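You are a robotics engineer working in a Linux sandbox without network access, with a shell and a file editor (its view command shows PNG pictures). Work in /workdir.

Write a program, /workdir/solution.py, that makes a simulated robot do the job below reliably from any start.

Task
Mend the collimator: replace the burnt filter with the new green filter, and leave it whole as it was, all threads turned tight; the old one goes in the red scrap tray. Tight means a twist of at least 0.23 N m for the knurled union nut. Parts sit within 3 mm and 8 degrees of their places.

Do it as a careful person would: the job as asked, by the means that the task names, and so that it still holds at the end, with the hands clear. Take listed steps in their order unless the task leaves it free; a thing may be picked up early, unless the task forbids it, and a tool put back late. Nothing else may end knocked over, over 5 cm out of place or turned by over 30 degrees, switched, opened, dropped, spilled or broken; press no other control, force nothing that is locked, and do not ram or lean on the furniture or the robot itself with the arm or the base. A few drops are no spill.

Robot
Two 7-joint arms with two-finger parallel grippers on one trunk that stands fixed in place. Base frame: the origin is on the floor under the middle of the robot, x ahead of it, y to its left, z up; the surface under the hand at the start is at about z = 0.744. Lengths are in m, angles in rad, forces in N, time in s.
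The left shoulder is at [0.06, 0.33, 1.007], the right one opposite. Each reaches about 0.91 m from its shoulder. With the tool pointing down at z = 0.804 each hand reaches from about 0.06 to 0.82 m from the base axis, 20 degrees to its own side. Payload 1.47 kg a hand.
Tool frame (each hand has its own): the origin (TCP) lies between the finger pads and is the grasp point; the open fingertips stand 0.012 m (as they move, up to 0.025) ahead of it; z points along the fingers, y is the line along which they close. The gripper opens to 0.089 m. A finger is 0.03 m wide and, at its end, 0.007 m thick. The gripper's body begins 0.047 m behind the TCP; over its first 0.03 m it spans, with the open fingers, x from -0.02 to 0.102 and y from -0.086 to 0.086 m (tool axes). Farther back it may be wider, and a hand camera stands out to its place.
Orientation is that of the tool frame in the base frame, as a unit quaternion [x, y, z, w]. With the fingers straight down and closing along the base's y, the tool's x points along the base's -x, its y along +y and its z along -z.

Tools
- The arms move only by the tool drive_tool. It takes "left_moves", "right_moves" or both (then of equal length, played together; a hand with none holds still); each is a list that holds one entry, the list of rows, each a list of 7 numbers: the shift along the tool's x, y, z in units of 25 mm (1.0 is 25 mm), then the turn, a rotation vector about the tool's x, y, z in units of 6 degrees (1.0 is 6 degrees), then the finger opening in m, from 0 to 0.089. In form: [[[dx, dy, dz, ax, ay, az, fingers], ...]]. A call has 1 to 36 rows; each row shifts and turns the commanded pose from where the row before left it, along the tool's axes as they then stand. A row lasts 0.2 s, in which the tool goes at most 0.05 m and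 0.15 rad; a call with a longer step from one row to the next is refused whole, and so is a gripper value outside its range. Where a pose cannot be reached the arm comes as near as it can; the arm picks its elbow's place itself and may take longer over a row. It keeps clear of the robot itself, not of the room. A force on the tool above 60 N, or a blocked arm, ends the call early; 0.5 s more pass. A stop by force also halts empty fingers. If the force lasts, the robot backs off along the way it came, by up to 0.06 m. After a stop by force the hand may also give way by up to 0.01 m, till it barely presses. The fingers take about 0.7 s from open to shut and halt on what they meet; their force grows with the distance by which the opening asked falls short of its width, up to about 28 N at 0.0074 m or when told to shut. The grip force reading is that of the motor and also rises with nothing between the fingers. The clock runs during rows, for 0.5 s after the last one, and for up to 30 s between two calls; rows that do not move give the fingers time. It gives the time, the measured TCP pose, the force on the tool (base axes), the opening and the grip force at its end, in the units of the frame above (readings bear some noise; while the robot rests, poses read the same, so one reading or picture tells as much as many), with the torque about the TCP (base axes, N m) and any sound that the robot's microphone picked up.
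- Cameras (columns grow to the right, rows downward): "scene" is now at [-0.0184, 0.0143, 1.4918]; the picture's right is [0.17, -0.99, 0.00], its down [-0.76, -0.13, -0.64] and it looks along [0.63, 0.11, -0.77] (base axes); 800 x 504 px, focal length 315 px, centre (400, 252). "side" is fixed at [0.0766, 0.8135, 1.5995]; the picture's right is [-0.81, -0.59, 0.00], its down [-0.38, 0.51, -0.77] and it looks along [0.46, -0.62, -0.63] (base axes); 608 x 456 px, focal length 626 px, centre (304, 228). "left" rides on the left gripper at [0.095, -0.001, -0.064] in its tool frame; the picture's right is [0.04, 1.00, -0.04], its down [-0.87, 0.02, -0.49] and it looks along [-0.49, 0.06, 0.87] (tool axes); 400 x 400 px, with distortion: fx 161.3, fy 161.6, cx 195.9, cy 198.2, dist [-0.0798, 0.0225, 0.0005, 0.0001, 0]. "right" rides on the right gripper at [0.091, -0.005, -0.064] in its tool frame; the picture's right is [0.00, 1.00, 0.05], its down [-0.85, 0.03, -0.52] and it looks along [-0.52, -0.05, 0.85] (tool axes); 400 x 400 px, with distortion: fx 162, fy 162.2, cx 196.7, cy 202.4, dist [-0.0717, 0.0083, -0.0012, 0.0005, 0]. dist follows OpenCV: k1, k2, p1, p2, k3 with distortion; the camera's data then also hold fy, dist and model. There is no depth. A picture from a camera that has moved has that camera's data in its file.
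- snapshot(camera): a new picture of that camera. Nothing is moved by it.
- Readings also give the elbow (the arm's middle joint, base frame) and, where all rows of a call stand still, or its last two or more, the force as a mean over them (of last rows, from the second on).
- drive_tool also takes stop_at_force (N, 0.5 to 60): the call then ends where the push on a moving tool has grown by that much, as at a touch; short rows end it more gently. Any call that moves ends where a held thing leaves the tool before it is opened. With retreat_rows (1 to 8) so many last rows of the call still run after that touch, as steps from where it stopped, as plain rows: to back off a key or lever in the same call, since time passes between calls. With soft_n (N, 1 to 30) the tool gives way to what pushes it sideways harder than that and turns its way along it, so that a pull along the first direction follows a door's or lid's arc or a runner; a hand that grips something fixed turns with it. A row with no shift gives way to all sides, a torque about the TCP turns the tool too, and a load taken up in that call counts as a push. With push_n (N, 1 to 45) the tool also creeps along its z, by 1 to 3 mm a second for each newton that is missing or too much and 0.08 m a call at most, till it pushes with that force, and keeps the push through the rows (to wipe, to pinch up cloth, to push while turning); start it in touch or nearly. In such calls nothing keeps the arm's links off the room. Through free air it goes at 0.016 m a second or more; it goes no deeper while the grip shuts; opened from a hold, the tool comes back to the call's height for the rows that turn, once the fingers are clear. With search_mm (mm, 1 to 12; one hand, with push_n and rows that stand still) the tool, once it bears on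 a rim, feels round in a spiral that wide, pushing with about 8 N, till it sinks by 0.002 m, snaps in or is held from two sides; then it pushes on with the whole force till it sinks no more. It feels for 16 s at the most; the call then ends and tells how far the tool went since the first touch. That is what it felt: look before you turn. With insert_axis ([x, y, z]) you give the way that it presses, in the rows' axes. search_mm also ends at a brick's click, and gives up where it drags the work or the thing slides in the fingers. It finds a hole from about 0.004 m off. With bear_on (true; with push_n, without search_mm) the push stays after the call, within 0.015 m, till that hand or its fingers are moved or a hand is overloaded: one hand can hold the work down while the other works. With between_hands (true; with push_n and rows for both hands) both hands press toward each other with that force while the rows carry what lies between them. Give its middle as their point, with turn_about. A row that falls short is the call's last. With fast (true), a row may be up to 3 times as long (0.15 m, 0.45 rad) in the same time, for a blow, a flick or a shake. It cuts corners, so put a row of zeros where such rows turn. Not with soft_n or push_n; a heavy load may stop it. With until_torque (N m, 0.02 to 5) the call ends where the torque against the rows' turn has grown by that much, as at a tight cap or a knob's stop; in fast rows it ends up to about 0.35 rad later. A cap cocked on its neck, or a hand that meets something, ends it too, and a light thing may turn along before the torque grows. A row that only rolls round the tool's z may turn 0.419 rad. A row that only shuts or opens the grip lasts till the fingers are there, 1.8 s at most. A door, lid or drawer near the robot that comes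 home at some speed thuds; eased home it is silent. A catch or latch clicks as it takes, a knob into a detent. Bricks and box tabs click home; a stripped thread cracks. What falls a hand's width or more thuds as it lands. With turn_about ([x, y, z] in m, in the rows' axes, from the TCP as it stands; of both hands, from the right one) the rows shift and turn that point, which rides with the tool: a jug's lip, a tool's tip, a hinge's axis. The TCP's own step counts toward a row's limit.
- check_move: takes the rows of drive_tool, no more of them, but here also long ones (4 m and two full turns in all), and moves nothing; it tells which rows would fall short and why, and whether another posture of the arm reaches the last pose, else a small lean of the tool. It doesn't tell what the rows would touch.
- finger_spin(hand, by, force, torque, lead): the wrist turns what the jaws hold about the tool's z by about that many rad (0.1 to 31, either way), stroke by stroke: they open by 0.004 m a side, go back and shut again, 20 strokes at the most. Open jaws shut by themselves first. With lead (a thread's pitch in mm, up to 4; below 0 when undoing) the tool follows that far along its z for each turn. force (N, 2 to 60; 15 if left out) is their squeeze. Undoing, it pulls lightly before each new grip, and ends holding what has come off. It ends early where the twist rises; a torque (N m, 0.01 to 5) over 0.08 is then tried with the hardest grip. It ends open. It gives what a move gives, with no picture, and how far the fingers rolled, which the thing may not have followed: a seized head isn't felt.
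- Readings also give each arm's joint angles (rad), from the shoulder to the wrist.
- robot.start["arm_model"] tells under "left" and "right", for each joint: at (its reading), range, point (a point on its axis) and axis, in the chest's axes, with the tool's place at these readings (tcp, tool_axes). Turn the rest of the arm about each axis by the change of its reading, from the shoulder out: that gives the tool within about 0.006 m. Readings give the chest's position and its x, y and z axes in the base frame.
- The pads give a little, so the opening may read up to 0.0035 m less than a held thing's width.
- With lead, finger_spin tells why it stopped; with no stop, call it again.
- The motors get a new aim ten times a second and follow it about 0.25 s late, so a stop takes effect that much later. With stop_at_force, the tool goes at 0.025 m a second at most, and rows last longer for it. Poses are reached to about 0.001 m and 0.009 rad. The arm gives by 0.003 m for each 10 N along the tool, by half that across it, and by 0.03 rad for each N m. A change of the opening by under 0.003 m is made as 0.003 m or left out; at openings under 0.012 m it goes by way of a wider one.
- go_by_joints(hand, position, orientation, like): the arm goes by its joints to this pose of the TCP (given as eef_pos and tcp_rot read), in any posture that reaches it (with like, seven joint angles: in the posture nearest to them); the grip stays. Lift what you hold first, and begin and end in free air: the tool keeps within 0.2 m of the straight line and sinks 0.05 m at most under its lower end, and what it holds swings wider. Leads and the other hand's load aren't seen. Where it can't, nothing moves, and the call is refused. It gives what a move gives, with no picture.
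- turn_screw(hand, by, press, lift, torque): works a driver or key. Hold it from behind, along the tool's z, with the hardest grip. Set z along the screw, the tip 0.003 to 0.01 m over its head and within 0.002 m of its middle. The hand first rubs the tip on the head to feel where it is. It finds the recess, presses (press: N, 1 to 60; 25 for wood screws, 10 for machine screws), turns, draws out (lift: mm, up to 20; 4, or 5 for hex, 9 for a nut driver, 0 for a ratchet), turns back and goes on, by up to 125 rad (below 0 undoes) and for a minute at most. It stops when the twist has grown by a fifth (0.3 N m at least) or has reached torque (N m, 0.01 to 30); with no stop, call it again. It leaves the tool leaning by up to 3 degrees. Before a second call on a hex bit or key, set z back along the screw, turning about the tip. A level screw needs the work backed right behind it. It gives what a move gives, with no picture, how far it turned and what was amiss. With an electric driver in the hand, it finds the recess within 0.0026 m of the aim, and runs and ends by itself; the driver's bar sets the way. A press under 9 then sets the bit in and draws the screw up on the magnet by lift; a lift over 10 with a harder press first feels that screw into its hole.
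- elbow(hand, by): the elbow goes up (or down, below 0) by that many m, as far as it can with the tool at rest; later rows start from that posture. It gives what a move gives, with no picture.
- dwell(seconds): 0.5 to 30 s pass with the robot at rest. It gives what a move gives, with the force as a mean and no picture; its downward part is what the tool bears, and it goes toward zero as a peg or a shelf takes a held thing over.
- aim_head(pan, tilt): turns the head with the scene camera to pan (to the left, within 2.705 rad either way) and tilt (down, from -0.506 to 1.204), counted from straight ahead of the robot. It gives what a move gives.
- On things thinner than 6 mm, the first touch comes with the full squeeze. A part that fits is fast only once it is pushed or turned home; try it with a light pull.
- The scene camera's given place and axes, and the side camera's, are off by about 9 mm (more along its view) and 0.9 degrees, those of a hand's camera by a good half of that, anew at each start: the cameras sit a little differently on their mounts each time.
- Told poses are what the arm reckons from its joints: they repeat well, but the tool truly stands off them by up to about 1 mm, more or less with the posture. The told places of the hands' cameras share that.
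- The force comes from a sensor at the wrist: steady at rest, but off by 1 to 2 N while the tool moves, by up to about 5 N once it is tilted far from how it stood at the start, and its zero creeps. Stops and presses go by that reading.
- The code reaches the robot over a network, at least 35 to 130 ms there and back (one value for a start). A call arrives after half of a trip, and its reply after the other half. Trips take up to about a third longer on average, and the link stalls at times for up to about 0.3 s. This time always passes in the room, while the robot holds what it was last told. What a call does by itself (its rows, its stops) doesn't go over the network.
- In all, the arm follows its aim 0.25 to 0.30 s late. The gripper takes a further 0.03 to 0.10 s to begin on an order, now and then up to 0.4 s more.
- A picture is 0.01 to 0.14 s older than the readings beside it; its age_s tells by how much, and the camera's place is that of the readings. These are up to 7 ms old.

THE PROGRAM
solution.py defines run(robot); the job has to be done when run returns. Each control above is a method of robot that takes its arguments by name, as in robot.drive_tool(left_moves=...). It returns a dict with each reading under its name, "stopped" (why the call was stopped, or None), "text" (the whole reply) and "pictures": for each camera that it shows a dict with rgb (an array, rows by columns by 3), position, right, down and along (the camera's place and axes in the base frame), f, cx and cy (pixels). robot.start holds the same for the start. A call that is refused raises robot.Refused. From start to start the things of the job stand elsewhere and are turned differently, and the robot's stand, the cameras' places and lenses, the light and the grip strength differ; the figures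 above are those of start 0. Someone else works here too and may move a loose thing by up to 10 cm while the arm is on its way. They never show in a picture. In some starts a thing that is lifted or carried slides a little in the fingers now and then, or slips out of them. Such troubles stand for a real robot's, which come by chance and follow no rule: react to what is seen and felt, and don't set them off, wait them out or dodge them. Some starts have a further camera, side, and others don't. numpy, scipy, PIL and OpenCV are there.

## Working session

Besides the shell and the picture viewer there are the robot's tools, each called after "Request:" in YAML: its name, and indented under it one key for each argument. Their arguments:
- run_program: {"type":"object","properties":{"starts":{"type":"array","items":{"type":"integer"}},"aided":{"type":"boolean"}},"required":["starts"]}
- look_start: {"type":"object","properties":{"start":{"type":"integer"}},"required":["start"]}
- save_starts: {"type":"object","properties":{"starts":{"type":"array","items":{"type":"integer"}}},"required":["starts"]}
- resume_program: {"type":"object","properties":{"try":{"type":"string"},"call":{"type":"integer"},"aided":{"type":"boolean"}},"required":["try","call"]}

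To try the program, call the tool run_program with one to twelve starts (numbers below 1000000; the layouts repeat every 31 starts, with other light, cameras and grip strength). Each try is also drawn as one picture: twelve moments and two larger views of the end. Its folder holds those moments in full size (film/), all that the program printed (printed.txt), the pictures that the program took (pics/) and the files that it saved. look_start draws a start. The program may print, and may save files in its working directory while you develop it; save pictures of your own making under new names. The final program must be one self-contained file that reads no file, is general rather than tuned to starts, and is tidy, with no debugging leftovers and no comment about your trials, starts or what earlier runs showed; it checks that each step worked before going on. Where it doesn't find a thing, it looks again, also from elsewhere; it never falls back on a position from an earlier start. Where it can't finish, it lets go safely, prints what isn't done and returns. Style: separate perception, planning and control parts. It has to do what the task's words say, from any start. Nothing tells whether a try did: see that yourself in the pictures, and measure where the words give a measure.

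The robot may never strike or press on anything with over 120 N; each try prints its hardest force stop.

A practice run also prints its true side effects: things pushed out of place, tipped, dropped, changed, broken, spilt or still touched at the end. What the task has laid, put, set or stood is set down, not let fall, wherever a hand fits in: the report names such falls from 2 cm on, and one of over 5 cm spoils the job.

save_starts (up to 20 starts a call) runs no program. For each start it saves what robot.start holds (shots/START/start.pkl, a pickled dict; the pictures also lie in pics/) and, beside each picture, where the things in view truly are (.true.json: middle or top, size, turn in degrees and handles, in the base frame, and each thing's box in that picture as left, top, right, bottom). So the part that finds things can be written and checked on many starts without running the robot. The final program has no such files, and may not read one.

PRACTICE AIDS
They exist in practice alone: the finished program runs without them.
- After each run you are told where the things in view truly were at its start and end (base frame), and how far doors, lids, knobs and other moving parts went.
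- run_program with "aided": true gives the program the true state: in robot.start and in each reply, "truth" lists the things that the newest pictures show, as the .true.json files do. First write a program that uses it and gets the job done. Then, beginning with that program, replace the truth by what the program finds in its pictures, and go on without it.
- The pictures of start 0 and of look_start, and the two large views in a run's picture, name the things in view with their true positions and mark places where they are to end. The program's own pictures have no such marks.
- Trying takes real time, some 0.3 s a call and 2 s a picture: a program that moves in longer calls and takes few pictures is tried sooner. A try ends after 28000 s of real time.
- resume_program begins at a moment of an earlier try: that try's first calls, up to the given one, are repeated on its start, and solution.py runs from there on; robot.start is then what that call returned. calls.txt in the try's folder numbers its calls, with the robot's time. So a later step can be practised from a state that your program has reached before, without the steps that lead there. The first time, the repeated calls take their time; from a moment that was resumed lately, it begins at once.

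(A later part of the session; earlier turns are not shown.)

```bash
cd /workdir && cat src/plan.py src/vis.py; cat tools/hook.py tools/build.sh tools/lg.sh tools/ed.py
```

```text
# ======================================================================================================================
# Planning
# ======================================================================================================================

REACH = 0.627
MAX_ROLL = 2.6
ROLLS = np.linspace(-2.4, 2.4, 17)
TILTS = (0.0, 0.17, 0.34, 0.5)
HOVER = 0.04
JAW_ROOM = 0.018

Choice = namedtuple("Choice", "cost pose")
Transfer = namedtuple("Transfer", "cost arm grasp goal")
Strokes = namedtuple("Strokes", "cost arm tilt span")
NO_CHOICE = Choice(np.inf, None)


def cheapest(choices, default=NO_CHOICE):
    return min(choices, key=lambda choice: choice.cost, default=default)


def awkwardness(tilt):
    """The cost of a tilt; it is higher for one that lowers the camera toward the table."""
    return max(1.5 * tilt, -2.5 * tilt)


def reaches(arm, pose):
    """Whether the wrist, which lies behind the TCP and beside the tool's axis, is near enough to the shoulder."""
    wrist = (pose.p - 0.247 * pose.R[:, 2] - arm.shoulder) @ pose.R
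    return np.hypot(wrist[2], np.hypot(*wrist[:2]) - 0.076) <= REACH


def within_reach(arm, pose):
    for _ in range(200):
        if reaches(arm, pose):
            break
        pose = Pose(pose.p - 0.002 * toward(arm.outward(pose.p)), pose.R)
    return pose


def clearance(pose, opening, points):
    """Distance from the gripper to the nearest of the points; below 0 if one is inside it."""
    half, tip = opening / 2, tip_ahead(opening)
    spans = np.array([[(-0.016, 0.016), (-1, half + 0.011), (-0.05, tip)],
                      [(-0.019, 0.019), (-1, half + 0.026), (-0.05, tip - 0.033)],
                      [(-0.019, 0.019), (-1, half + 0.042), (-0.08, -0.028)],
                      [(-0.025, 0.108), (-1, 0.055), (-0.25, -0.047)],
                      [(-0.05, 0.12), (-1, 0.06), (-0.25, -0.075)]])
    local = (points - pose.p) @ pose.R
    local[:, 1] = np.abs(local[:, 1])
    return np.maximum(spans[:, None, :, 0] - local, local - spans[:, None, :, 1]).max(2).min(initial=1.0)


def between(arm, start, goal, step, swing_step):
    """Even steps to a pose. The tool rolls the way round that keeps its last joint in range."""
    ends = []
    for pose in (start, goal):
        swing, heading = split_axes(pose.R)
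        middle = arm.outward(pose.p) + (arm.roll if np.allclose(pose.R, arm.aim.R, atol=0.1) else 0)
        ends.append(np.array([*pose.p, *swing, middle + wrap(heading - middle)]))
    change = ends[1] - ends[0]
    count = 1 + int(max(np.linalg.norm(change[:3]) / step, (np.linalg.norm(change[3:6]) + abs(change[6])) / swing_step))
    return [Pose(x[:3], turn(x[3:6]) @ tool_axes(x[6])) for x in np.linspace(*ends, count + 1)[1:]]


class Planner:
    """Chooses arms, grasps, parking places, viewpoints and ways."""

    def __init__(self, scene, arms):
        self.scene, self.arms = scene, arms

    def obstacles(self, spare=()):
        """Points on the known things, and points on whatever may stand beyond the free table."""
        scene = self.scene
        edge = np.linspace(-0.5, 0.5, 9)
        rim = np.vstack([box(edge, (-0.5, 0.5), (1,)), box((-0.5, 0.5), edge, (1,))])
        known = [placed(part.points[::3], part.pose) for part in scene.parts if part.pose and part not in spare]
        known += [placed(rim * slab.size, slab.pose) for slab in (scene.plate, scene.tray) if slab.pose]
        if scene.plate.pose and scene.plate not in spare:
            known.append(placed(BOSS[::3] * scene.scale, scene.plate.pose))
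        unknown = [np.insert(scene.strangers, 2, scene.table + z, 1) for z in (0.03, 0.07, 0.11)]
        return np.vstack(known + [np.zeros((0, 3))]), np.vstack(unknown)

    def rate(self, arm, pose, opening, obstacles, lift=HOVER + 0.02):
        """A pose with its cost: infinite if it can't be taken or left upward, higher the nearer it comes to things."""
        camera_end = placed([0.115, 0, -0.047], pose)
        roll = wrap(split_axes(pose.R)[1] - arm.outward(pose.p))
        if not (reaches(arm, pose) and reaches(arm, raised(pose, lift))) or abs(roll) > MAX_ROLL \
                or camera_end[2] < self.scene.level(camera_end, 0.05) + 0.006:
            return NO_CHOICE
        known, unknown = (clearance(pose, opening, points) for points in obstacles)
        if known < 0.002:
            return NO_CHOICE
        return Choice(100 * max(0, 0.016 - known) + 30 * max(0, 0.012 - unknown) + 0.03 * roll ** 2, pose)

    def grasp(self, part, pose, heading, tilt):
        """Tool pose that pinches a part, with the fingertips clear of what it rests on."""
        R = tool_axes(heading, tilt)
        tip = placed(part.pinch * UP, pose) + part.bite * R[:, 2]
        half = (part.width + JAW_ROOM) / 2 + 0.007
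        corners = placed(box((-0.015, 0.015), (-half, half), (0,)), Pose(tip, R))
        floor = max(self.scene.level(corner, 0.002) for corner in corners)
        if lean_of(pose) < 0.01:
            floor = max(floor, pose.p[2] + SPIGOT * self.scene.scale)
        lack = max(0, floor + 0.0015 - corners[:, 2].min())
        aside = np.clip(lack / 0.005, 0, 1) * np.clip(0.018 * np.sin(tilt), -0.009, 0.009) * R[:, 0]
        return Pose(tip + aside + max(0, lack - aside[2]) * UP - tip_ahead(part.width) * R[:, 2], R)

    def grasps(self, arm, part):
        """The best grasp for each angle that the part's axis can have in the jaws."""
        scene = self.scene
        obstacles = self.obstacles(scene.stack + [scene.plate] if part in scene.stack else [part])

        def rated(heading, tilt):
            return self.rate(arm, self.grasp(part, part.pose, heading, tilt), part.width + JAW_ROOM, obstacles)

        if part.upright:
            found = [cheapest(rated(arm.outward(part.middle) + roll, tilt) for roll in ROLLS) for tilt in TILTS]
        else:
            found = [rated(bearing(part.pose.R[:, 2]) + way, tilt)
                     for way in (0, np.pi) for tilt in np.arange(-0.45, 1.1, 0.15)]
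        return [choice for choice in found if choice.pose]

    def spots(self, part, goal):
        """Places on a goal (the stand, the board or the tray) for a part, with their costs."""
        scene = self.scene
        if goal is scene.plate:
            return [(0, scene.seat(part))]
        inset = 0.042 if goal is scene.tray else part.radius + 0.01
        shares = (-1, 0, 1) if goal is scene.tray else np.linspace(-1, 1, 5)
        spots = placed(box(shares, shares, (0,)) * (goal.size / 2 - inset), goal.pose)
        spots[:, 2] = goal.top
        if goal is scene.tray:
            return [(20 * apart(spot, goal.pose.p), spot) for spot in spots]
        costs = 2 * apart(spots, scene.plate.pose.p)
        for other in scene.parts:
            if other is not part:
                room = apart(spots[:, None], placed(other.points[::3], other.pose)).min(1) - part.radius
                costs += np.where(room < 0.015, np.inf, 4 * np.exp(-room / 0.025))
        return sorted(zip(costs, spots), key=lambda entry: entry[0])

    def placing(self, arm, part, held, goal, spots=None):
        """Best tool pose to set down a part that has the pose held in the tool, as near to upright as it can be."""
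        scene = self.scene
        angle = np.arctan2(held.R[0, 2], -held.R[2, 2])
        if goal is scene.plate or goal is scene.board and -0.1 < angle < 0.6:
            tilts = [(angle, 0)]
        else:
            tilts = [(tilt, 3 * abs(tilt - angle) + awkwardness(tilt) - awkwardness(np.clip(angle, 0, 0.5)))
                     for tilt in (np.clip(angle, -0.55, 1.1), -0.3, 0.7, 0.9) + TILTS]
        obstacles = self.obstacles([part] + (scene.stack + [goal] if goal is scene.plate else []))
        lift = scene.tube.height + HOVER if part is scene.nut and goal is scene.plate else HOVER + 0.02
        best = NO_CHOICE
        for (cost, spot), (tilt, misfit), roll in product(spots or self.spots(part, goal), tilts, ROLLS):
            if cost + misfit < best.cost:
                pose = self.setting(part, held, tool_axes(arm.outward(spot) + roll, tilt), spot)
                rating = self.rate(arm, pose, part.width + JAW_ROOM, obstacles, lift).cost
                best = cheapest([best, Choice(cost + misfit + rating, pose)])
        return best

    @staticmethod
    def setting(part, held, R, spot):
        """Tool pose with the axes R at which the held part, or else a fingertip, just rests on a spot."""
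        tips = box((-0.015, 0.015), (0,), (tip_ahead(part.width),))
        lowest = (np.vstack([placed(part.points, held), tips]) @ R[2]).min()
        standing = R[2] @ held.R[:, 2] > 0.95
        return Pose(spot - at_level(R @ placed((0 if standing else part.height / 2) * UP, held), lowest), R)

    def transfer(self, part, goal, busy):
        """The best way to take a part to its goal. One that has to be righted or handed over goes to the board."""
        scene, options = self.scene, []
        direct = goal is scene.tray or part.upright
        for stop in ([goal] if direct else []) + [scene.board]:
            for arm in self.arms:
                for cost, grasp in self.grasps(arm, part):
                    held = relative(grasp, part.pose)
                    cost += awkwardness(np.arcsin(grasp.R[2, 0])) + 0.6 * (arm is not busy)
                    if cost < cheapest(options).cost:
                        spots = None if stop is goal else self.relay_spots(part, goal)
                        options.append(Transfer(cost + self.placing(arm, part, held, stop, spots).cost, arm, grasp, stop))
            if np.isfinite(cheapest(options).cost):
                return cheapest(options)
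        return None

    def relay_spots(self, part, goal):
        spots = [(cost + 10 * apart(spot, goal.pose.p), spot) for cost, spot in self.spots(part, self.scene.board)]
        return sorted(spots, key=lambda entry: entry[0])

    def span(self, arm, tilt):
        """How far to either side of outward the tool can roll with the nut."""
        nut = self.scene.nut
        pose = Pose(self.scene.seat(nut) + 0.012 * UP, np.eye(3))
        return max([0] + [roll for roll in np.linspace(0.5, MAX_ROLL, 22)
                          if reaches(arm, self.grasp(nut, pose, arm.outward(pose.p) + roll, tilt))])

    def strokes(self):
        """The arm and tilt that turn the nut in the longest strokes and can lift it off and park it."""
        scene, nut, options = self.scene, self.scene.nut, []
        for arm, tilt in product(self.arms, TILTS):
            grasp = self.grasp(nut, nut.pose, arm.outward(nut.middle), tilt)
            span = self.span(arm, tilt)
            if span and reaches(arm, raised(grasp, scene.tube.height + HOVER)):
                parking = self.placing(arm, nut, relative(grasp, nut.pose), scene.board).cost
                options.append(Strokes(3 * tilt + 2 / span + parking, arm, tilt, span))
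        return cheapest(options, None)

    def viewpoints(self, arm, point, count):
        """Poses from which the camera sees a point from near by and from directions far apart."""
        obstacles, options = self.obstacles(), []
        for roll, tilt in product(ROLLS[2:-2], (0.0, 0.3, 0.6)):
            R = tool_axes(arm.outward(point) + roll, tilt)
            pose = within_reach(arm, Pose(point + 0.08 * UP - 0.03 * tilt * R[:, 0], R))
            if apart(pose.p, point) < 0.06:
                options.append(self.rate(arm, pose, 0.07, obstacles, lift=0))
        options, chosen = [option for option in options if option.pose], []

        def sight(pose):
            return unit(placed([0.093, 0, -0.064], pose) - point)

        while options and len(chosen) < count:
            chosen.append(min(options, key=lambda option: option.cost - 3 * min(
                [np.linalg.norm(sight(option.pose) - sight(pose)) for pose in chosen] or [sight(option.pose)[2]])).pose)
        return chosen

    def way(self, arm, goal, opening, load=None, held=None):
        """Corners of a way to a pose: up just far enough, across, and down."""
        known, unknown = self.obstacles([load])
        path = between(arm, arm.aim, goal, 0.02, 0.3)

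        def clear(pose):
            if load:
                points = placed(placed(load.points[::3], held), pose)
                under = known[apart(known[:, None], points).min(1) < 0.02]
                if points[:, 2].min() < under[:, 2].max(initial=0) + 0.012:
                    return False
            return clearance(pose, opening, known) > 0.012 and clearance(pose, opening, unknown) > 0

        level = max(arm.aim.p[2], goal.p[2])
        while not all(clear(Pose(at_level(pose.p, level), pose.R)) for pose in path):
            level += 0.01
        return [Pose(at_level(pose.p, level), pose.R) for pose in (arm.aim, goal) if level > pose.p[2] + 0.003] + [goal]
# ======================================================================================================================
# Perception: pictures, and fitting outlines to their edges
# ======================================================================================================================

CELL = 0.002
PLAN = np.stack(np.meshgrid(np.arange(0.2, 0.98, CELL), np.arange(-0.56, 0.56, CELL)), -1)

# Convex pieces at a pose in a view. The tint (weights of R, G, B) is higher inside them than around them; without one,
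# any edge counts. The cover holds the outlines of what may hide them.
Body = namedtuple("Body", "view pieces pose tint cover")


class View:
    """One picture of a hand camera. The mount (shift and turn in the camera's axes) corrects its told place."""

    def __init__(self, picture, tool, opening, mount):
        self.picture, self.tool, self.opening, self.mount = picture, tool, opening, mount
        self.rgb = picture["rgb"] = np.asarray(picture["rgb"], np.float32)
        axes = np.column_stack([picture[key] for key in ("right", "down", "along")])
        self.p = np.array(picture["position"]) + axes @ mount[:3]
        self.R = axes @ turn(mount[3:])
        self.focal = np.array([picture["f"], picture.get("fy", picture["f"])])
        self.centre = np.array([picture["cx"], picture["cy"]])
        self.distortion = np.array(picture.get("dist", np.zeros(5)), float)

    def remounted(self, change):
        return View(self.picture, self.tool, self.opening, self.mount + change)

    def straight(self, points):
        """Pixels as a lens without distortion would give them."""
        local = (np.asarray(points) - self.p) @ self.R
        return local[..., :2] / np.maximum(local[..., 2:], 0.005) * self.focal + self.centre

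    def project(self, points):
        x, y = np.moveaxis((self.straight(points) - self.centre) / self.focal, -1, 0)
        k1, k2, p1, p2, k3 = self.distortion
        r2 = np.minimum(x * x + y * y, 4.0)
        radial = 1 + r2 * (k1 + r2 * (k2 + r2 * k3)) + 2 * (p1 * y + p2 * x)
        return np.stack([x * radial + p2 * r2, y * radial + p1 * r2], -1) * self.focal + self.centre

    def colours(self, pixels):
        """Colours at a grid of pixels, nan outside the picture."""
        return cv2.remap(self.rgb, pixels.clip(-9, 9999).astype(np.float32), None, cv2.INTER_LINEAR,
                         borderValue=(np.nan,) * 3)

    def plan(self, z):
        """The picture laid on the level z, in the cells of PLAN."""
        return self.colours(self.project(np.dstack([PLAN, np.full(PLAN.shape[:2], z)])))

    def hull(self, points, pose):
        return cv2.convexHull(self.straight(placed(points, pose)).astype(np.float32))[:, 0]

    def fingers(self):
        """Poses of the fingertips' inner faces, with y pointing outward."""
        return [chained(self.tool, Pose([0, side * (self.opening / 2 + 0.00015), tip_ahead(self.opening) - 0.0019],
                                        np.diag([1, side, 1]))) for side in (1, -1)]

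    def hand(self):
        """Outlines of the gripper."""
        return [self.hull(PALM, self.tool)] + [self.hull(piece, pose) for pose in self.fingers()
                                               for piece in (FINGER, FINGER_RIB, KNUCKLE)]


def covered(pixels, hulls, margin):
    """Which pixels lie in any of the convex hulls, or within the margin of one."""
    inside = np.zeros(len(pixels), bool)
    for hull in hulls:
        sides = np.roll(hull, -1, 0) - hull
        normals = sides[:, ::-1] * [1, -1] / (np.linalg.norm(sides, axis=1, keepdims=True) + 1e-9)
        inside |= (pixels @ normals.T - (hull * normals).sum(1)).max(1) < margin
    return inside


def outline(body):
    """Visible points of a body's silhouette: their places on the body, their pixels and outward normals."""
    view, found = body.view, []
    hulls = [view.hull(piece, body.pose) for piece in body.pieces]
    for k, piece in enumerate(body.pieces):
        corners = view.straight(placed(piece, body.pose))
        order = cv2.convexHull(corners.astype(np.float32), returnPoints=False)[:, 0]
        order = np.append(order, order[0])
        sides = np.diff(corners[order], axis=0)
        lengths = np.linalg.norm(sides, axis=1) + 1e-9
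        ends = np.append(0, np.cumsum(lengths))
        marks = np.linspace(0, ends[-1], int(np.clip(ends[-1] / 1.5, 12, 160)), endpoint=False)
        points = np.column_stack([np.interp(marks, ends, column) for column in piece[order].T])
        normals = (sides[:, ::-1] * [1, -1] / lengths[:, None])[np.searchsorted(ends, marks, "right") - 1]
        pixels, straight = view.project(placed(points, body.pose)), view.straight(placed(points, body.pose))
        seen = ~covered(straight, hulls[:k] + hulls[k + 1:], 0.3) & ~covered(straight, body.cover, 2.0)
        seen &= ((pixels > 4) & (pixels < np.array(view.rgb.shape[1::-1]) - 5)).all(1)
        found.append((points[seen], pixels[seen], normals[seen]))
    return [np.concatenate(column) for column in zip(*found)]


def match_edges(body, reach):
    """For each outline point, the steepest edge within so many pixels along its normal, and how much it counts."""
    points, pixels, normals = outline(body)
    if not len(points):
        return points, pixels, normals, np.zeros(0)
    steps = np.arange(-reach - 1.0, reach + 1.01, 0.5)
    colours = body.view.colours(pixels[:, None] + steps[:, None] * normals[:, None])
    change = np.nan_to_num(2 * gaussian_filter1d(colours, 1.6, axis=1, order=1, mode="nearest"))
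    fall = np.linalg.norm(change, axis=2) if body.tint is None else -change @ body.tint
    rows = np.arange(len(points))
    peak = 2 + np.argmax((fall * np.exp(-0.5 * (steps / reach) ** 2))[:, 2:-2], 1)
    peak += np.argmax([fall[rows, peak + k] for k in (-1, 0, 1)], 0) - 1
    before, top, after = (fall[rows, peak + k] for k in (-1, 0, 1))
    offset = steps[peak] + 0.25 * np.clip((after - before) / np.maximum(2 * top - before - after, 1e-6), -1, 1)
    typical = np.clip(np.percentile(top, 70), 10 if body.tint is None else 5, 15)
    weight = np.clip(2.5 * top / typical - 0.4, 0, 1) * (top >= np.maximum(before, after))
    return points, pixels + offset[:, None] * normals, normals, weight


def fit(model, spread, reaches=(6, 4, 2.5, 2, 2)):
    """Fits the bodies of model(x) to the edges in their pictures, from x = 0 with the given spread.

    Gives x and the share of the outlines that lies on edges.
    """
    spread = np.asarray(spread, float)
    x = np.zeros(len(spread))

    def misses(x):
        return np.concatenate([((body.view.project(placed(points, body.pose)) - pixels) * normals).sum(1)
                               for body, (points, pixels, normals, _) in zip(model(x * spread), edges)])

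    for reach in reaches:
        edges = [match_edges(body, reach) for body in model(x * spread)]
        counts = np.concatenate([edge[3] for edge in edges])
        miss = misses(x)
        slope = np.column_stack([(misses(x + 0.01 * d) - miss) / 0.01 for d in np.eye(len(x))])
        step = np.zeros(len(x))
        for width in np.geomspace(reach, reach / 3, 4):
            weight = counts / (1 + ((miss + slope @ step) / width) ** 2) ** 2
            step = -np.linalg.solve(slope.T * weight @ slope + np.eye(len(x)), slope.T * weight @ miss + x)
        x = x + step
    return x * spread, (counts / (1 + misses(x) ** 4)).sum() / max(len(counts), 24)


def patches(plan, tint):
    """Patches of a plan that stand out in a tint, at several thresholds: (middle, sides, yaw, fill, colour).

    The longer side comes first, and the yaw is its direction.
    """
    level = cv2.GaussianBlur(plan @ tint / (plan.sum(2) + 60), (0, 0), 0.8)
    for cut in np.linspace(np.nanmedian(level), np.nanmax(level), 16)[1:-1]:
        for contour in cv2.findContours(np.uint8(level > cut), cv2.RETR_LIST, cv2.CHAIN_APPROX_NONE)[0]:
            middle, sides, angle = cv2.minAreaRect(contour)
            if 0.008 < min(sides) * CELL and max(sides) * CELL < 0.24:
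                inside = cv2.drawContours(np.zeros(level.shape, np.uint8), [contour], 0, 1, -1) & (level > cut)
                yield (PLAN[0, 0] + np.array(middle) * CELL, (np.sort(sides)[::-1] + 1) * CELL,
                       np.radians(angle + 90 * (sides[0] < sides[1])),
                       cv2.contourArea(cv2.convexHull(contour)) / np.prod(sides), plan[inside > 0].mean(0))


# ---- dev hook
import pickle, time, traceback, sys
np.set_printoptions(precision=1, suppress=True, linewidth=220)
_LOG = open('log.txt', 'w'); _S = dict(n=0, pic=0, job=None, T={}, t0=time.time(), shares=[])
def _log(*a): print(*a, file=_LOG, flush=True)
def _who():
    return '<'.join(f.name for f in traceback.extract_stack()[::-1] if f.name[0] not in '_<' and f.name not in ('move', 'mend', 'run', 'deliver', 'pick', 'main'))[:44]
_drive0, _look0, _fit0, _run0, _init0 = Arm.drive, Arm.look, fit, run, Job.__init__
def _drive(self, poses, **o):
    r = _drive0(self, poses, **o); _S['n'] += (len(poses) + 35) // 36; m = self.pose; e = m.p - poses[-1].p
    _log('D%d t%.0f %s %s n%d' % (_S['n'], self.reply['clock'], self.side[0], _who(), len(poses)), 'p', m.p * 1e3, 'e', e * 1e3, 'er', np.round(rotvec_of(m.R @ poses[-1].R.T) * 1e3), 'roll %.2f tilt %.2f' % (self.roll, np.arcsin(m.R[2, 0])),
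         'F', self.reading('wrist_force'), 'Tz %.2f' % self.reading('wrist_torque')[2], 'w %.1f' % (self.reading('grip_width') * 1e3), (r or '')[:70], '|'.join(x for x in self.reply['text'].split('head pan, tilt')[-1].split('\n')[1:] if (r or '###')[:20] not in x and 'mean' not in x)[:110])
    return r
def _look(self):
    r = self.robot.snapshot(camera=self.side); pic = dict(r['pictures'][self.side]); _S['n'] += 1; _S['pic'] += 1
    T = {t['name']: t for t in r.get('truth') or [] if 'centre' in t}; _S['T'].update(T); sc = _S['job'].scene
    pickle.dump(dict(pic, rgb=cv2.imencode('.png', np.asarray(pic['rgb'], np.uint8))[1], tcp=self.pose.p, R=self.pose.R, w=float(self.reading('grip_width')), mount=self.mount, truth=T, who=_who(), side=self.side,
        state=dict(table=sc.table, scale=sc.scale, stack=[p.name for p in sc.stack], load=self.load and self.load.name, strangers=sc.strangers, things={t.name: (t.pose and tuple(t.pose), getattr(t, 'size', None)) for t in sc.parts + sc.slabs})), open('v%03d.pkl' % _S['pic'], 'wb'))
    _log('V%d call%d %s' % (_S['pic'], _S['n'], _who()))
    return View(pic, self.pose, float(self.reading('grip_width')), self.mount)
def fit(*a, **k):
    r = _fit0(*a, **k); _S['shares'].append(r[1]); return r
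def _err(t):
    T = [v for k, v in _S['T'].items() if t.name in k]
    if not T or not t.pose: return ''
    T = T[0]
    if isinstance(t, Slab): return 'err %s yaw %s' % ((t.pose.p - [*T['centre'][:2], T['foot_top_z'][0]]) * 1e3, T['yaw'])
    return 'err %s lean %.0f/%s' % ((t.middle - T['centre']) * 1e3, np.degrees(lean_of(t.pose)), T.get('tilt'))
def _see(name):
    f = getattr(Scene, name)
    def _w(self, t, *a, **k):
        _S['shares'] = []; p0 = t.pose and t.pose.p; r = f(self, t, *a, **k)
        _log('  S', name, t.name, r, 'share %.2f' % max(_S['shares'] + [0]), 'moved', None if p0 is None else (t.pose.p - p0) * 1e3, _err(t)); return r
    setattr(Scene, name, _w)
for _n in ('discover', 'track', 'follow', 'inspect'): _see(_n)
def _trace(cls, name):
    f = getattr(cls, name)
    def _w(self, *a, **k):
        _log('> %s %s' % (name, ' / '.join(x.name for x in a if hasattr(x, 'name'))))
        try: r = f(self, *a, **k)
        except Exception as e: _log('! %s: %r' % (name, e)); raise
        if isinstance(r, (float, np.floating)): _log('< %s %.2f' % (name, r * 1e3))
        if name == 'survey': _log('< survey scale %.3f' % self.scene.scale, [a.mount * 1e3 for a in self.arms], [_err(s) for s in self.scene.slabs])
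        return r
    setattr(cls, name, _w)
for _c, _ns in ((Job, 'survey move search back_off'), (Arm, 'touch_down'), (Turner, 'do_up undo')):
    for _n in _ns.split(): _trace(_c, _n)
def _init(self, robot): _init0(self, robot); _S['job'] = self
Arm.drive, Arm.look, Job.__init__ = _drive, _look, _init
def run(robot):
    try: _run0(robot)
    except Exception: _log(traceback.format_exc()); print(traceback.format_exc()[-400:])
    _log('END real %.0f' % (time.time() - _S['t0']))
#!/bin/bash
# build.sh [hook files...]
cd /workdir
python3 - "$@" <<'P'
import sys
s='\n\n\n'.join(open(f'src/{n}.py').read().strip('\n') for n in 'geo vis things plan ctl job'.split())+'\n'
for h in sys.argv[1:]: s+=open(f'tools/{h}.py').read()
compile(s,'solution.py','exec'); open('solution.py','w').write(s); print(len(s.splitlines()),'lines')
P
#!/bin/bash
# lg.sh RUN from-pattern nlines  : compact log
awk -v p="$2" -v n="$3" '!f && $0~p {f=1} f && n-->0' /workdir/runs/$1/log.txt | sed -E 's/ +/ /g; s/\[ /[/g; s/ \]/]/g; s/\. / /g; s/\.\]/]/g; s/ p \[[^]]* ([0-9.]+)\]/ z \1/; s/^(D[0-9]+) t[0-9]+ (.) ([a-z_]+(<[a-z_]+)?)[^ ]*/\1 \2 \3/; s/ tilt -?0.0[01]//; s/-0([] ])/0\1/g; s/service //' | cut -c1-${4:-170}
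def ed(name,*pairs):
    p=f'/workdir/src/{name}.py' if '/' not in name else f'/workdir/{name}.py'; s=open(p).read()
    for a,b in zip(pairs[::2],pairs[1::2]):
        if isinstance(a,tuple):
            i=s.index(a[0]); j=s.index(a[1],i+1) if a[1] else len(s); s=s[:i]+b+s[j:]
        else:
            assert s.count(a)==1,(s.count(a),a); s=s.replace(a,b)
    open(p,'w').write(s)
```

```bash
cd /workdir && ls runs; ls runs/011*1 | head; tools/lg.sh 011_start1 '> move union nut' 70 200
```

```text
003_start7
004_start7
005_start7
006_start7
008_start7
009_start7
010_start0
010_start1
010_start15
010_start16
010_start2
010_start20
010_start22
010_start23
010_start27
010_start36
010_start4
010_start9
011_start0
011_start1
011_start27
011_start7
calls.txt
film
film.png
log.txt
pics
printed.txt
solution.py
v001.pkl
v002.pkl
v003.pkl
> move union nut / board
D21 l go<rest n15 z 1100.3 e [1.1 -0.1 0.3] er [4 3 1] roll -1.30 F [-0.1 -0.1 0] Tz 0.01 w 88.8 
D22 r go<travel n16 z 889 e [0.6 0 -0.8] er [-1 2 1] roll -0.68 F [0.2 -0.3 0.1] Tz 0.00 w 62.0 
V10 call23 sight<reach_round<unscrew
 S track stand True share 0.97 moved [-0.7 3.5 0] err [-0.6 0.1 -1.3] yaw -85.0
D24 r go<reach_round n1 z 881.6 e [0.9 0 -0.2] er [-4 1 1] roll -0.69 F [0.2 -0.2 0.3] Tz 0.00 w 62.0 
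D25 r feel<reach_round n15 z 808.1 e [0.7 0.1 -0.3] er [-1 2 1] roll -0.65 F [0.2 -0.3 0.4] Tz 0.00 w 62.0 
V11 call26 reach_round<unscrew
 S track stand True share 0.96 moved [-1.2 0 0] err [-1.8 0.1 -1.3] yaw -85.0
D27 r reach_round<unscrew n1 z 808.2 e [0 0 -0.2] er [-4 1 1] roll -0.65 F [0.2 -0.3 0.2] Tz 0.00 w 62.0 
D28 r take_hold<unscrew n1 z 808.3 e [-0.7 0 -0.1] er [-4 1 -5] roll -0.65 F [0.2 -0.3 0.1] Tz 0.00 w 62.0 
V12 call29 take_hold<unscrew
 S track stand True share 0.96 moved [0.2 0.2 0] err [-1.6 0.3 -1.3] yaw -85.0
D30 r jaws<grip n1 z 808.7 e [0.9 0.2 0.3] er [-2 1 -5] roll -0.65 F [2.9 0.1 1.4] Tz 0.00 w 43.2 
> undo 
D31 r jaws<release n1 z 807.7 e [-0.2 0.2 -0.7] er [-2 1 -5] roll -0.65 F [0.3 -0.4 0.4] Tz 0.00 w 56.8 
D32 r take_hold<undo n4 z 808.9 e [-0.2 -0.2 0.2] er [-2 -1 -3] roll -2.13 F [0.3 -0.3 0.3] Tz 0.01 w 56.8 
V13 call33 take_hold<undo<unscrew
 S track stand True share 0.96 moved [1.3 1.1 0] err [-0.5 1.2 -1.3] yaw -85.0
D34 r take_hold<undo n1 z 808.2 e [-0.8 -0.2 -0.5] er [-2 -1 -1] roll -2.13 F [0.1 -0.2 0.3] Tz 0.00 w 56.8 
D35 r jaws<grip n1 z 808.4 e [0.3 -0.3 -0.3] er [-3 1 -1] roll -2.13 F [0.3 -0.3 0.2] Tz 0.00 w 43.9 
D36 r stroke<undo n14 z 808.7 e [-1.2 -0.7 -0.4] er [-2 0 4] roll -0.49 F [-4 -2.2 2.1] Tz -0.02 w 43.9 
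D37 r stroke<undo n14 z 809 e [0.1 -1.6 -1.4] er [-3 0 -3] roll 1.10 F [-2 -3.8 0.7] Tz -0.02 w 43.9 
D38 r stroke<undo n14 z 809.6 e [1.5 -0.3 -1.8] er [-2 -4 -2] roll 2.70 F [3.3 -0.9 -2.1] Tz -0.01 w 43.9 
D39 r feel<lifts_off n6 z 809.6 e [1.4 -0.3 -8.8] er [-2 -4 -2] roll 2.69 F [3.4 -0.7 -1.9] Tz 0.01 w 43.9 stopped in row 4 (right hand): the force on the tool changed by as muc 
D40 r lifts_off<undo n1 z 809.5 e [0.4 -0.5 -1.9] er [-2 -4 -4] roll 2.69 F [6.9 -0.4 -5.5] Tz 0.01 w 43.9 
D41 r jaws<release n1 z 809.6 e [0.5 -0.4 -1.8] er [-2 -4 -2] roll 2.69 F [0 -0.2 0.1] Tz 0.00 w 58.4 
D42 r take_hold<undo n13 z 811.5 e [-2.1 0.9 0.1] er [1 -2 -4] roll -2.13 F [0 -0.7 0.2] Tz 0.00 w 58.4 
V14 call43 take_hold<undo<unscrew
 S track stand True share 0.97 moved [-0.9 -0.1 0] err [-0.3 1.1 -1.3] yaw -85.0
D44 r jaws<grip n1 z 811.5 e [-1.2 -0.5 0.1] er [-1 -3 -5] roll -2.13 F [-0.6 -2.7 0.7] Tz -0.01 w 43.6 
D45 r stroke<undo n14 z 811.9 e [-0.9 -0.3 0] er [2 2 -6] roll -0.50 F [3.8 -0.3 0.1] Tz -0.02 w 43.6 
D46 r stroke<undo n14 z 812.1 e [-1.1 0 -0.7] er [-4 5 -7] roll 1.10 F [0.2 -0.5 0.3] Tz 0.01 w 43.6 
D47 r stroke<undo n14 z 812.5 e [-1.5 0.1 -1.2] er [-4 -2 -4] roll 2.68 F [0.4 -0.5 0.2] Tz 0.02 w 43.6 
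D48 r feel<lifts_off n6 z 812.5 e [-1.5 0.1 -8.2] er [-4 -2 -6] roll 2.68 F [0.1 -0.5 -0.2] Tz 0.02 w 43.6 stopped in row 4 (right hand): the force on the tool changed by as muc 
D49 r lifts_off<undo n1 z 812.5 e [-1.4 0.1 -1.2] er [-4 -2 -6] roll 2.68 F [-2.4 -0.9 -1.2] Tz 0.00 w 43.6 
D50 r jaws<release n1 z 813.9 e [0 0.1 0.2] er [-4 -2 -6] roll 2.68 F [-0.1 -0.3 0.2] Tz 0.00 w 57.8 
D51 r take_hold<undo n13 z 814.5 e [0.4 -0.2 0.3] er [1 -2 -15] roll -2.15 F [-0.2 -0.3 0.2] Tz 0.00 w 57.8 
V15 call52 take_hold<undo<unscrew
 S track stand True share 0.96 moved [-0.9 -0.2 0] err [-0.4 1 -1.3] yaw -85.0
D53 r jaws<grip n1 z 814.7 e [-1.3 0.4 0.5] er [2 1 -8] roll -2.14 F [-3.1 -1.2 1] Tz 0.00 w 43.9 
D54 r stroke<undo n14 z 814.8 e [-1.5 0.5 0] er [1 6 -10] roll -0.51 F [-5.6 -1.9 1.5] Tz -0.03 w 43.9 
D55 r stroke<undo n14 z 815.5 e [-0.7 -0.1 -0.5] er [-3 3 -10] roll 1.09 F [-3.6 -0.8 1] Tz -0.02 w 43.9 
D56 r stroke<undo n14 z 816 e [0.2 0.6 -1] er [0 -2 -12] roll 2.67 F [0 -0.3 -0.2] Tz 0.02 w 43.9 
D57 r feel<lifts_off n6 z 816 e [0.2 0.6 -8] er [0 -2 -12] roll 2.67 F [-0.3 -0.4 -0.7] Tz 0.02 w 43.9 stopped in row 4 (right hand): the force on the tool changed by as muc 
D58 r lifts_off<undo n1 z 816 e [0.2 0.5 -1] er [0 -4 -12] roll 2.67 F [1.4 1.9 -2.7] Tz -0.01 w 43.9 
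D59 r jaws<release n1 z 816.8 e [0.3 -0.6 -0.2] er [0 -4 -12] roll 2.67 F [-0.2 -0.3 0.1] Tz -0.01 w 57.1 
D60 r take_hold<undo n13 z 817.1 e [0.1 -0.3 -0.4] er [2 -3 -10] roll -2.15 F [0.1 -0.3 0.1] Tz 0.00 w 57.1 
V16 call61 take_hold<undo<unscrew
 S track stand True share 0.97 moved [-0.8 -0.6 0] err [-0.3 0.6 -1.3] yaw -85.0
D62 r take_hold<undo n1 z 817.1 e [-0.1 0.2 -0.4] er [2 -3 -10] roll -2.15 F [0 -0.2 0] Tz -0.01 w 57.1 
D63 r jaws<grip n1 z 817.4 e [-0.1 -0.5 -0.1] er [2 -3 -10] roll -2.15 F [-0.1 -0.4 0.1] Tz 0.00 w 43.6 
D64 r stroke<undo n14 z 817.9 e [0.9 0.1 0] er [2 -13 -8] roll -0.51 F [5.1 1.3 0] Tz -0.01 w 43.6 
D65 r stroke<undo n14 z 818.1 e [0 1.7 -0.7] er [7 -2 -3] roll 1.09 F [1.5 2.2 0.2] Tz 0.00 w 43.6 
D66 r stroke<undo n14 z 818.3 e [-1.1 0.2 -1.5] er [4 6 -10] roll 2.67 F [-1.7 2.3 -0.1] Tz 0.00 w 43.6 
D67 r feel<lifts_off n6 z 825.5 e [-0.4 -0.3 -1.3] er [2 4 -16] roll 2.67 F [-0.1 -0.3 -0.8] Tz 0.00 w 43.6 
D68 r feel<lift n17 z 906.1 e [0 -0.2 -0.8] er [2 4 -16] roll 2.65 F [0 0 -0.7] Tz -0.01 w 43.6 
D69 r go<travel n24 z 822.6 e [2.2 0.7 -0.9] er [-1 -1 -12] roll 0.16 F [-0.1 -0.1 -0.6] Tz -0.01 w 43.6 
V17 call70 bring_over
 S track board True share 0.99 moved [0.1 -1.4 0] err [0.2 -0.3 -1.3] yaw -90.0
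 S follow union nut False share 0.26 moved [0 0 0] err [1.6 -0.2 6.6] lean 0/0
D71 r feel<set_down n8 z 791.9 e [2.2 -0.6 -1.6] er [-2 1 -12] roll 0.16 F [-0.2 -0.1 -1.1] Tz 0.00 w 43.6 
> touch_down 
D72 r feel<touch_down n16 z 790.9 e [2.2 -0.2 12.4] er [-2 1 -12] roll 0.16 F [0 0 0.4] Tz 0.00 w 43.6 stopped in row 6 (right hand): the force on the tool changed by as muc 
D73 r feel<touch_down n13 z 790.9 e [1.7 -0.5 12.4] er [-4 0 -12] roll 0.16 F [0.3 -0.3 0.4] Tz 0.00 w 43.6 stopped in row 5 (right hand): the force on the tool changed by as muc 
< touch_down 7.38
D74 r jaws<release n1 z 790.8 e [0 0 -0.1] er [-4 0 -12] roll 0.16 F [-0.1 -0.2 0] Tz 0.00 w 61.1 
D75 r go<set_down n1 z 828.6 e [0.2 -0.7 -2.3] er [-5 2 -12] roll 0.15 F [0.2 -0.5 -1.2] Tz 0.00 w 61.1 
V18 call76 set_down
 S follow union nut True share 0.74 moved [-2.7 0.1 0] err [-0.7 -0.4 -1.5] lean 0/0
```

```bash
cd /workdir && tools/lg.sh 011_start1 '> move union nut / service stand' 90 180 | tail -n +8 | grep -v '^V' | awk 'NR<22 || NR>48'
```

```text
 S follow union nut True share 0.61 moved [-2.3 -0.1 0] err [-2.2 0.3 -1.5] lean 0/0
D179 l reach_round n1 z 784.1 e [0 -0.2 -1.1] er [-1 4 1] roll 0.31 F [0.1 -0.5 0.1] Tz -0.01 w 62.0 
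D180 l jaws<grip n1 z 784 e [0.3 0.1 -1.2] er [-3 -4 1] roll 0.32 F [-0.1 -0.4 0.1] Tz -0.01 w 43.9 
D181 l feel<lift n5 z 804.5 e [-0.2 0.1 -0.7] er [-3 -4 1] roll 0.29 F [0.1 -0.2 -0.7] Tz 0.01 w 43.9 
D182 l go<travel n17 z 906.1 e [-0.2 -0.3 -1.3] er [-1 -2 0] roll 0.23 F [0.3 -0.4 -0.8] Tz 0.00 w 43.9 
 S track stand True share 0.92 moved [0.3 0.2 0] err [-0.1 0.3 -1.3] yaw -85.0
 S follow union nut True share 0.69 moved [0.9 -1 0] err [-0.6 1.7 -1.4] lean 0/0
D184 l go<screw_on n1 z 901.8 e [0.4 -0.4 -0.2] er [-1 -2 0] roll 0.23 F [0.1 -0.1 -0.8] Tz 0.00 w 43.9 
D185 l feel<screw_on n20 z 820.9 e [0.1 -0.3 -1.6] er [-1 -2 0] roll 0.28 F [0.2 -0.3 -0.8] Tz 0.00 w 43.9 
> touch_down 
D186 l feel<touch_down n16 z 813.8 e [0.2 -0.4 6.3] er [-1 -2 0] roll 0.28 F [-0.4 -0.1 0.2] Tz 0.01 w 43.9 stopped in row 11 (left hand): the force on the tool changed by as muc 
D187 l feel<touch_down n7 z 813.2 e [0 -0.3 5.7] er [-1 0 0] roll 0.28 F [0 -0.2 -0.5] Tz 0.01 w 43.9 stopped in row 4 (left hand): the force on the tool changed by as much 
< touch_down 0.69
> do_up 
D188 l stroke<do_up n10 z 811.8 e [1.5 0.9 -0.6] er [2 1 -4] roll -0.96 F [2.5 0.4 -1.3] Tz -0.01 w 43.6 
D189 l stroke<do_up n10 z 811.5 e [1.2 -2 -0.2] er [4 0 0] roll -2.20 F [5.1 -3.7 -4.1] Tz 0.02 w 43.6 
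D190 l jaws<release n1 z 811.6 e [1.3 -2.1 -0.1] er [4 0 0] roll -2.20 F [0.2 -0.2 -0.1] Tz 0.00 w 57.1 
D191 l take_hold<do_up n13 z 811.6 e [1.2 0.2 0.8] er [2 -1 2] roll 2.69 F [-0.1 -0.7 -0.2] Tz -0.01 w 57.1 
 S track stand True share 0.94 moved [-2.9 -2.9 0] err [0.1 -1.6 -1.3] yaw -86.0
D193 l take_hold<do_up n1 z 811.4 e [0.4 -0.4 0.6] er [2 -1 1] roll 2.69 F [0 -0.1 0.3] Tz 0.01 w 57.1 
D194 l jaws<grip n1 z 811.7 e [0.8 -0.2 0.9] er [2 -1 1] roll 2.69 F [0 -0.2 0.2] Tz -0.02 w 43.6 
```

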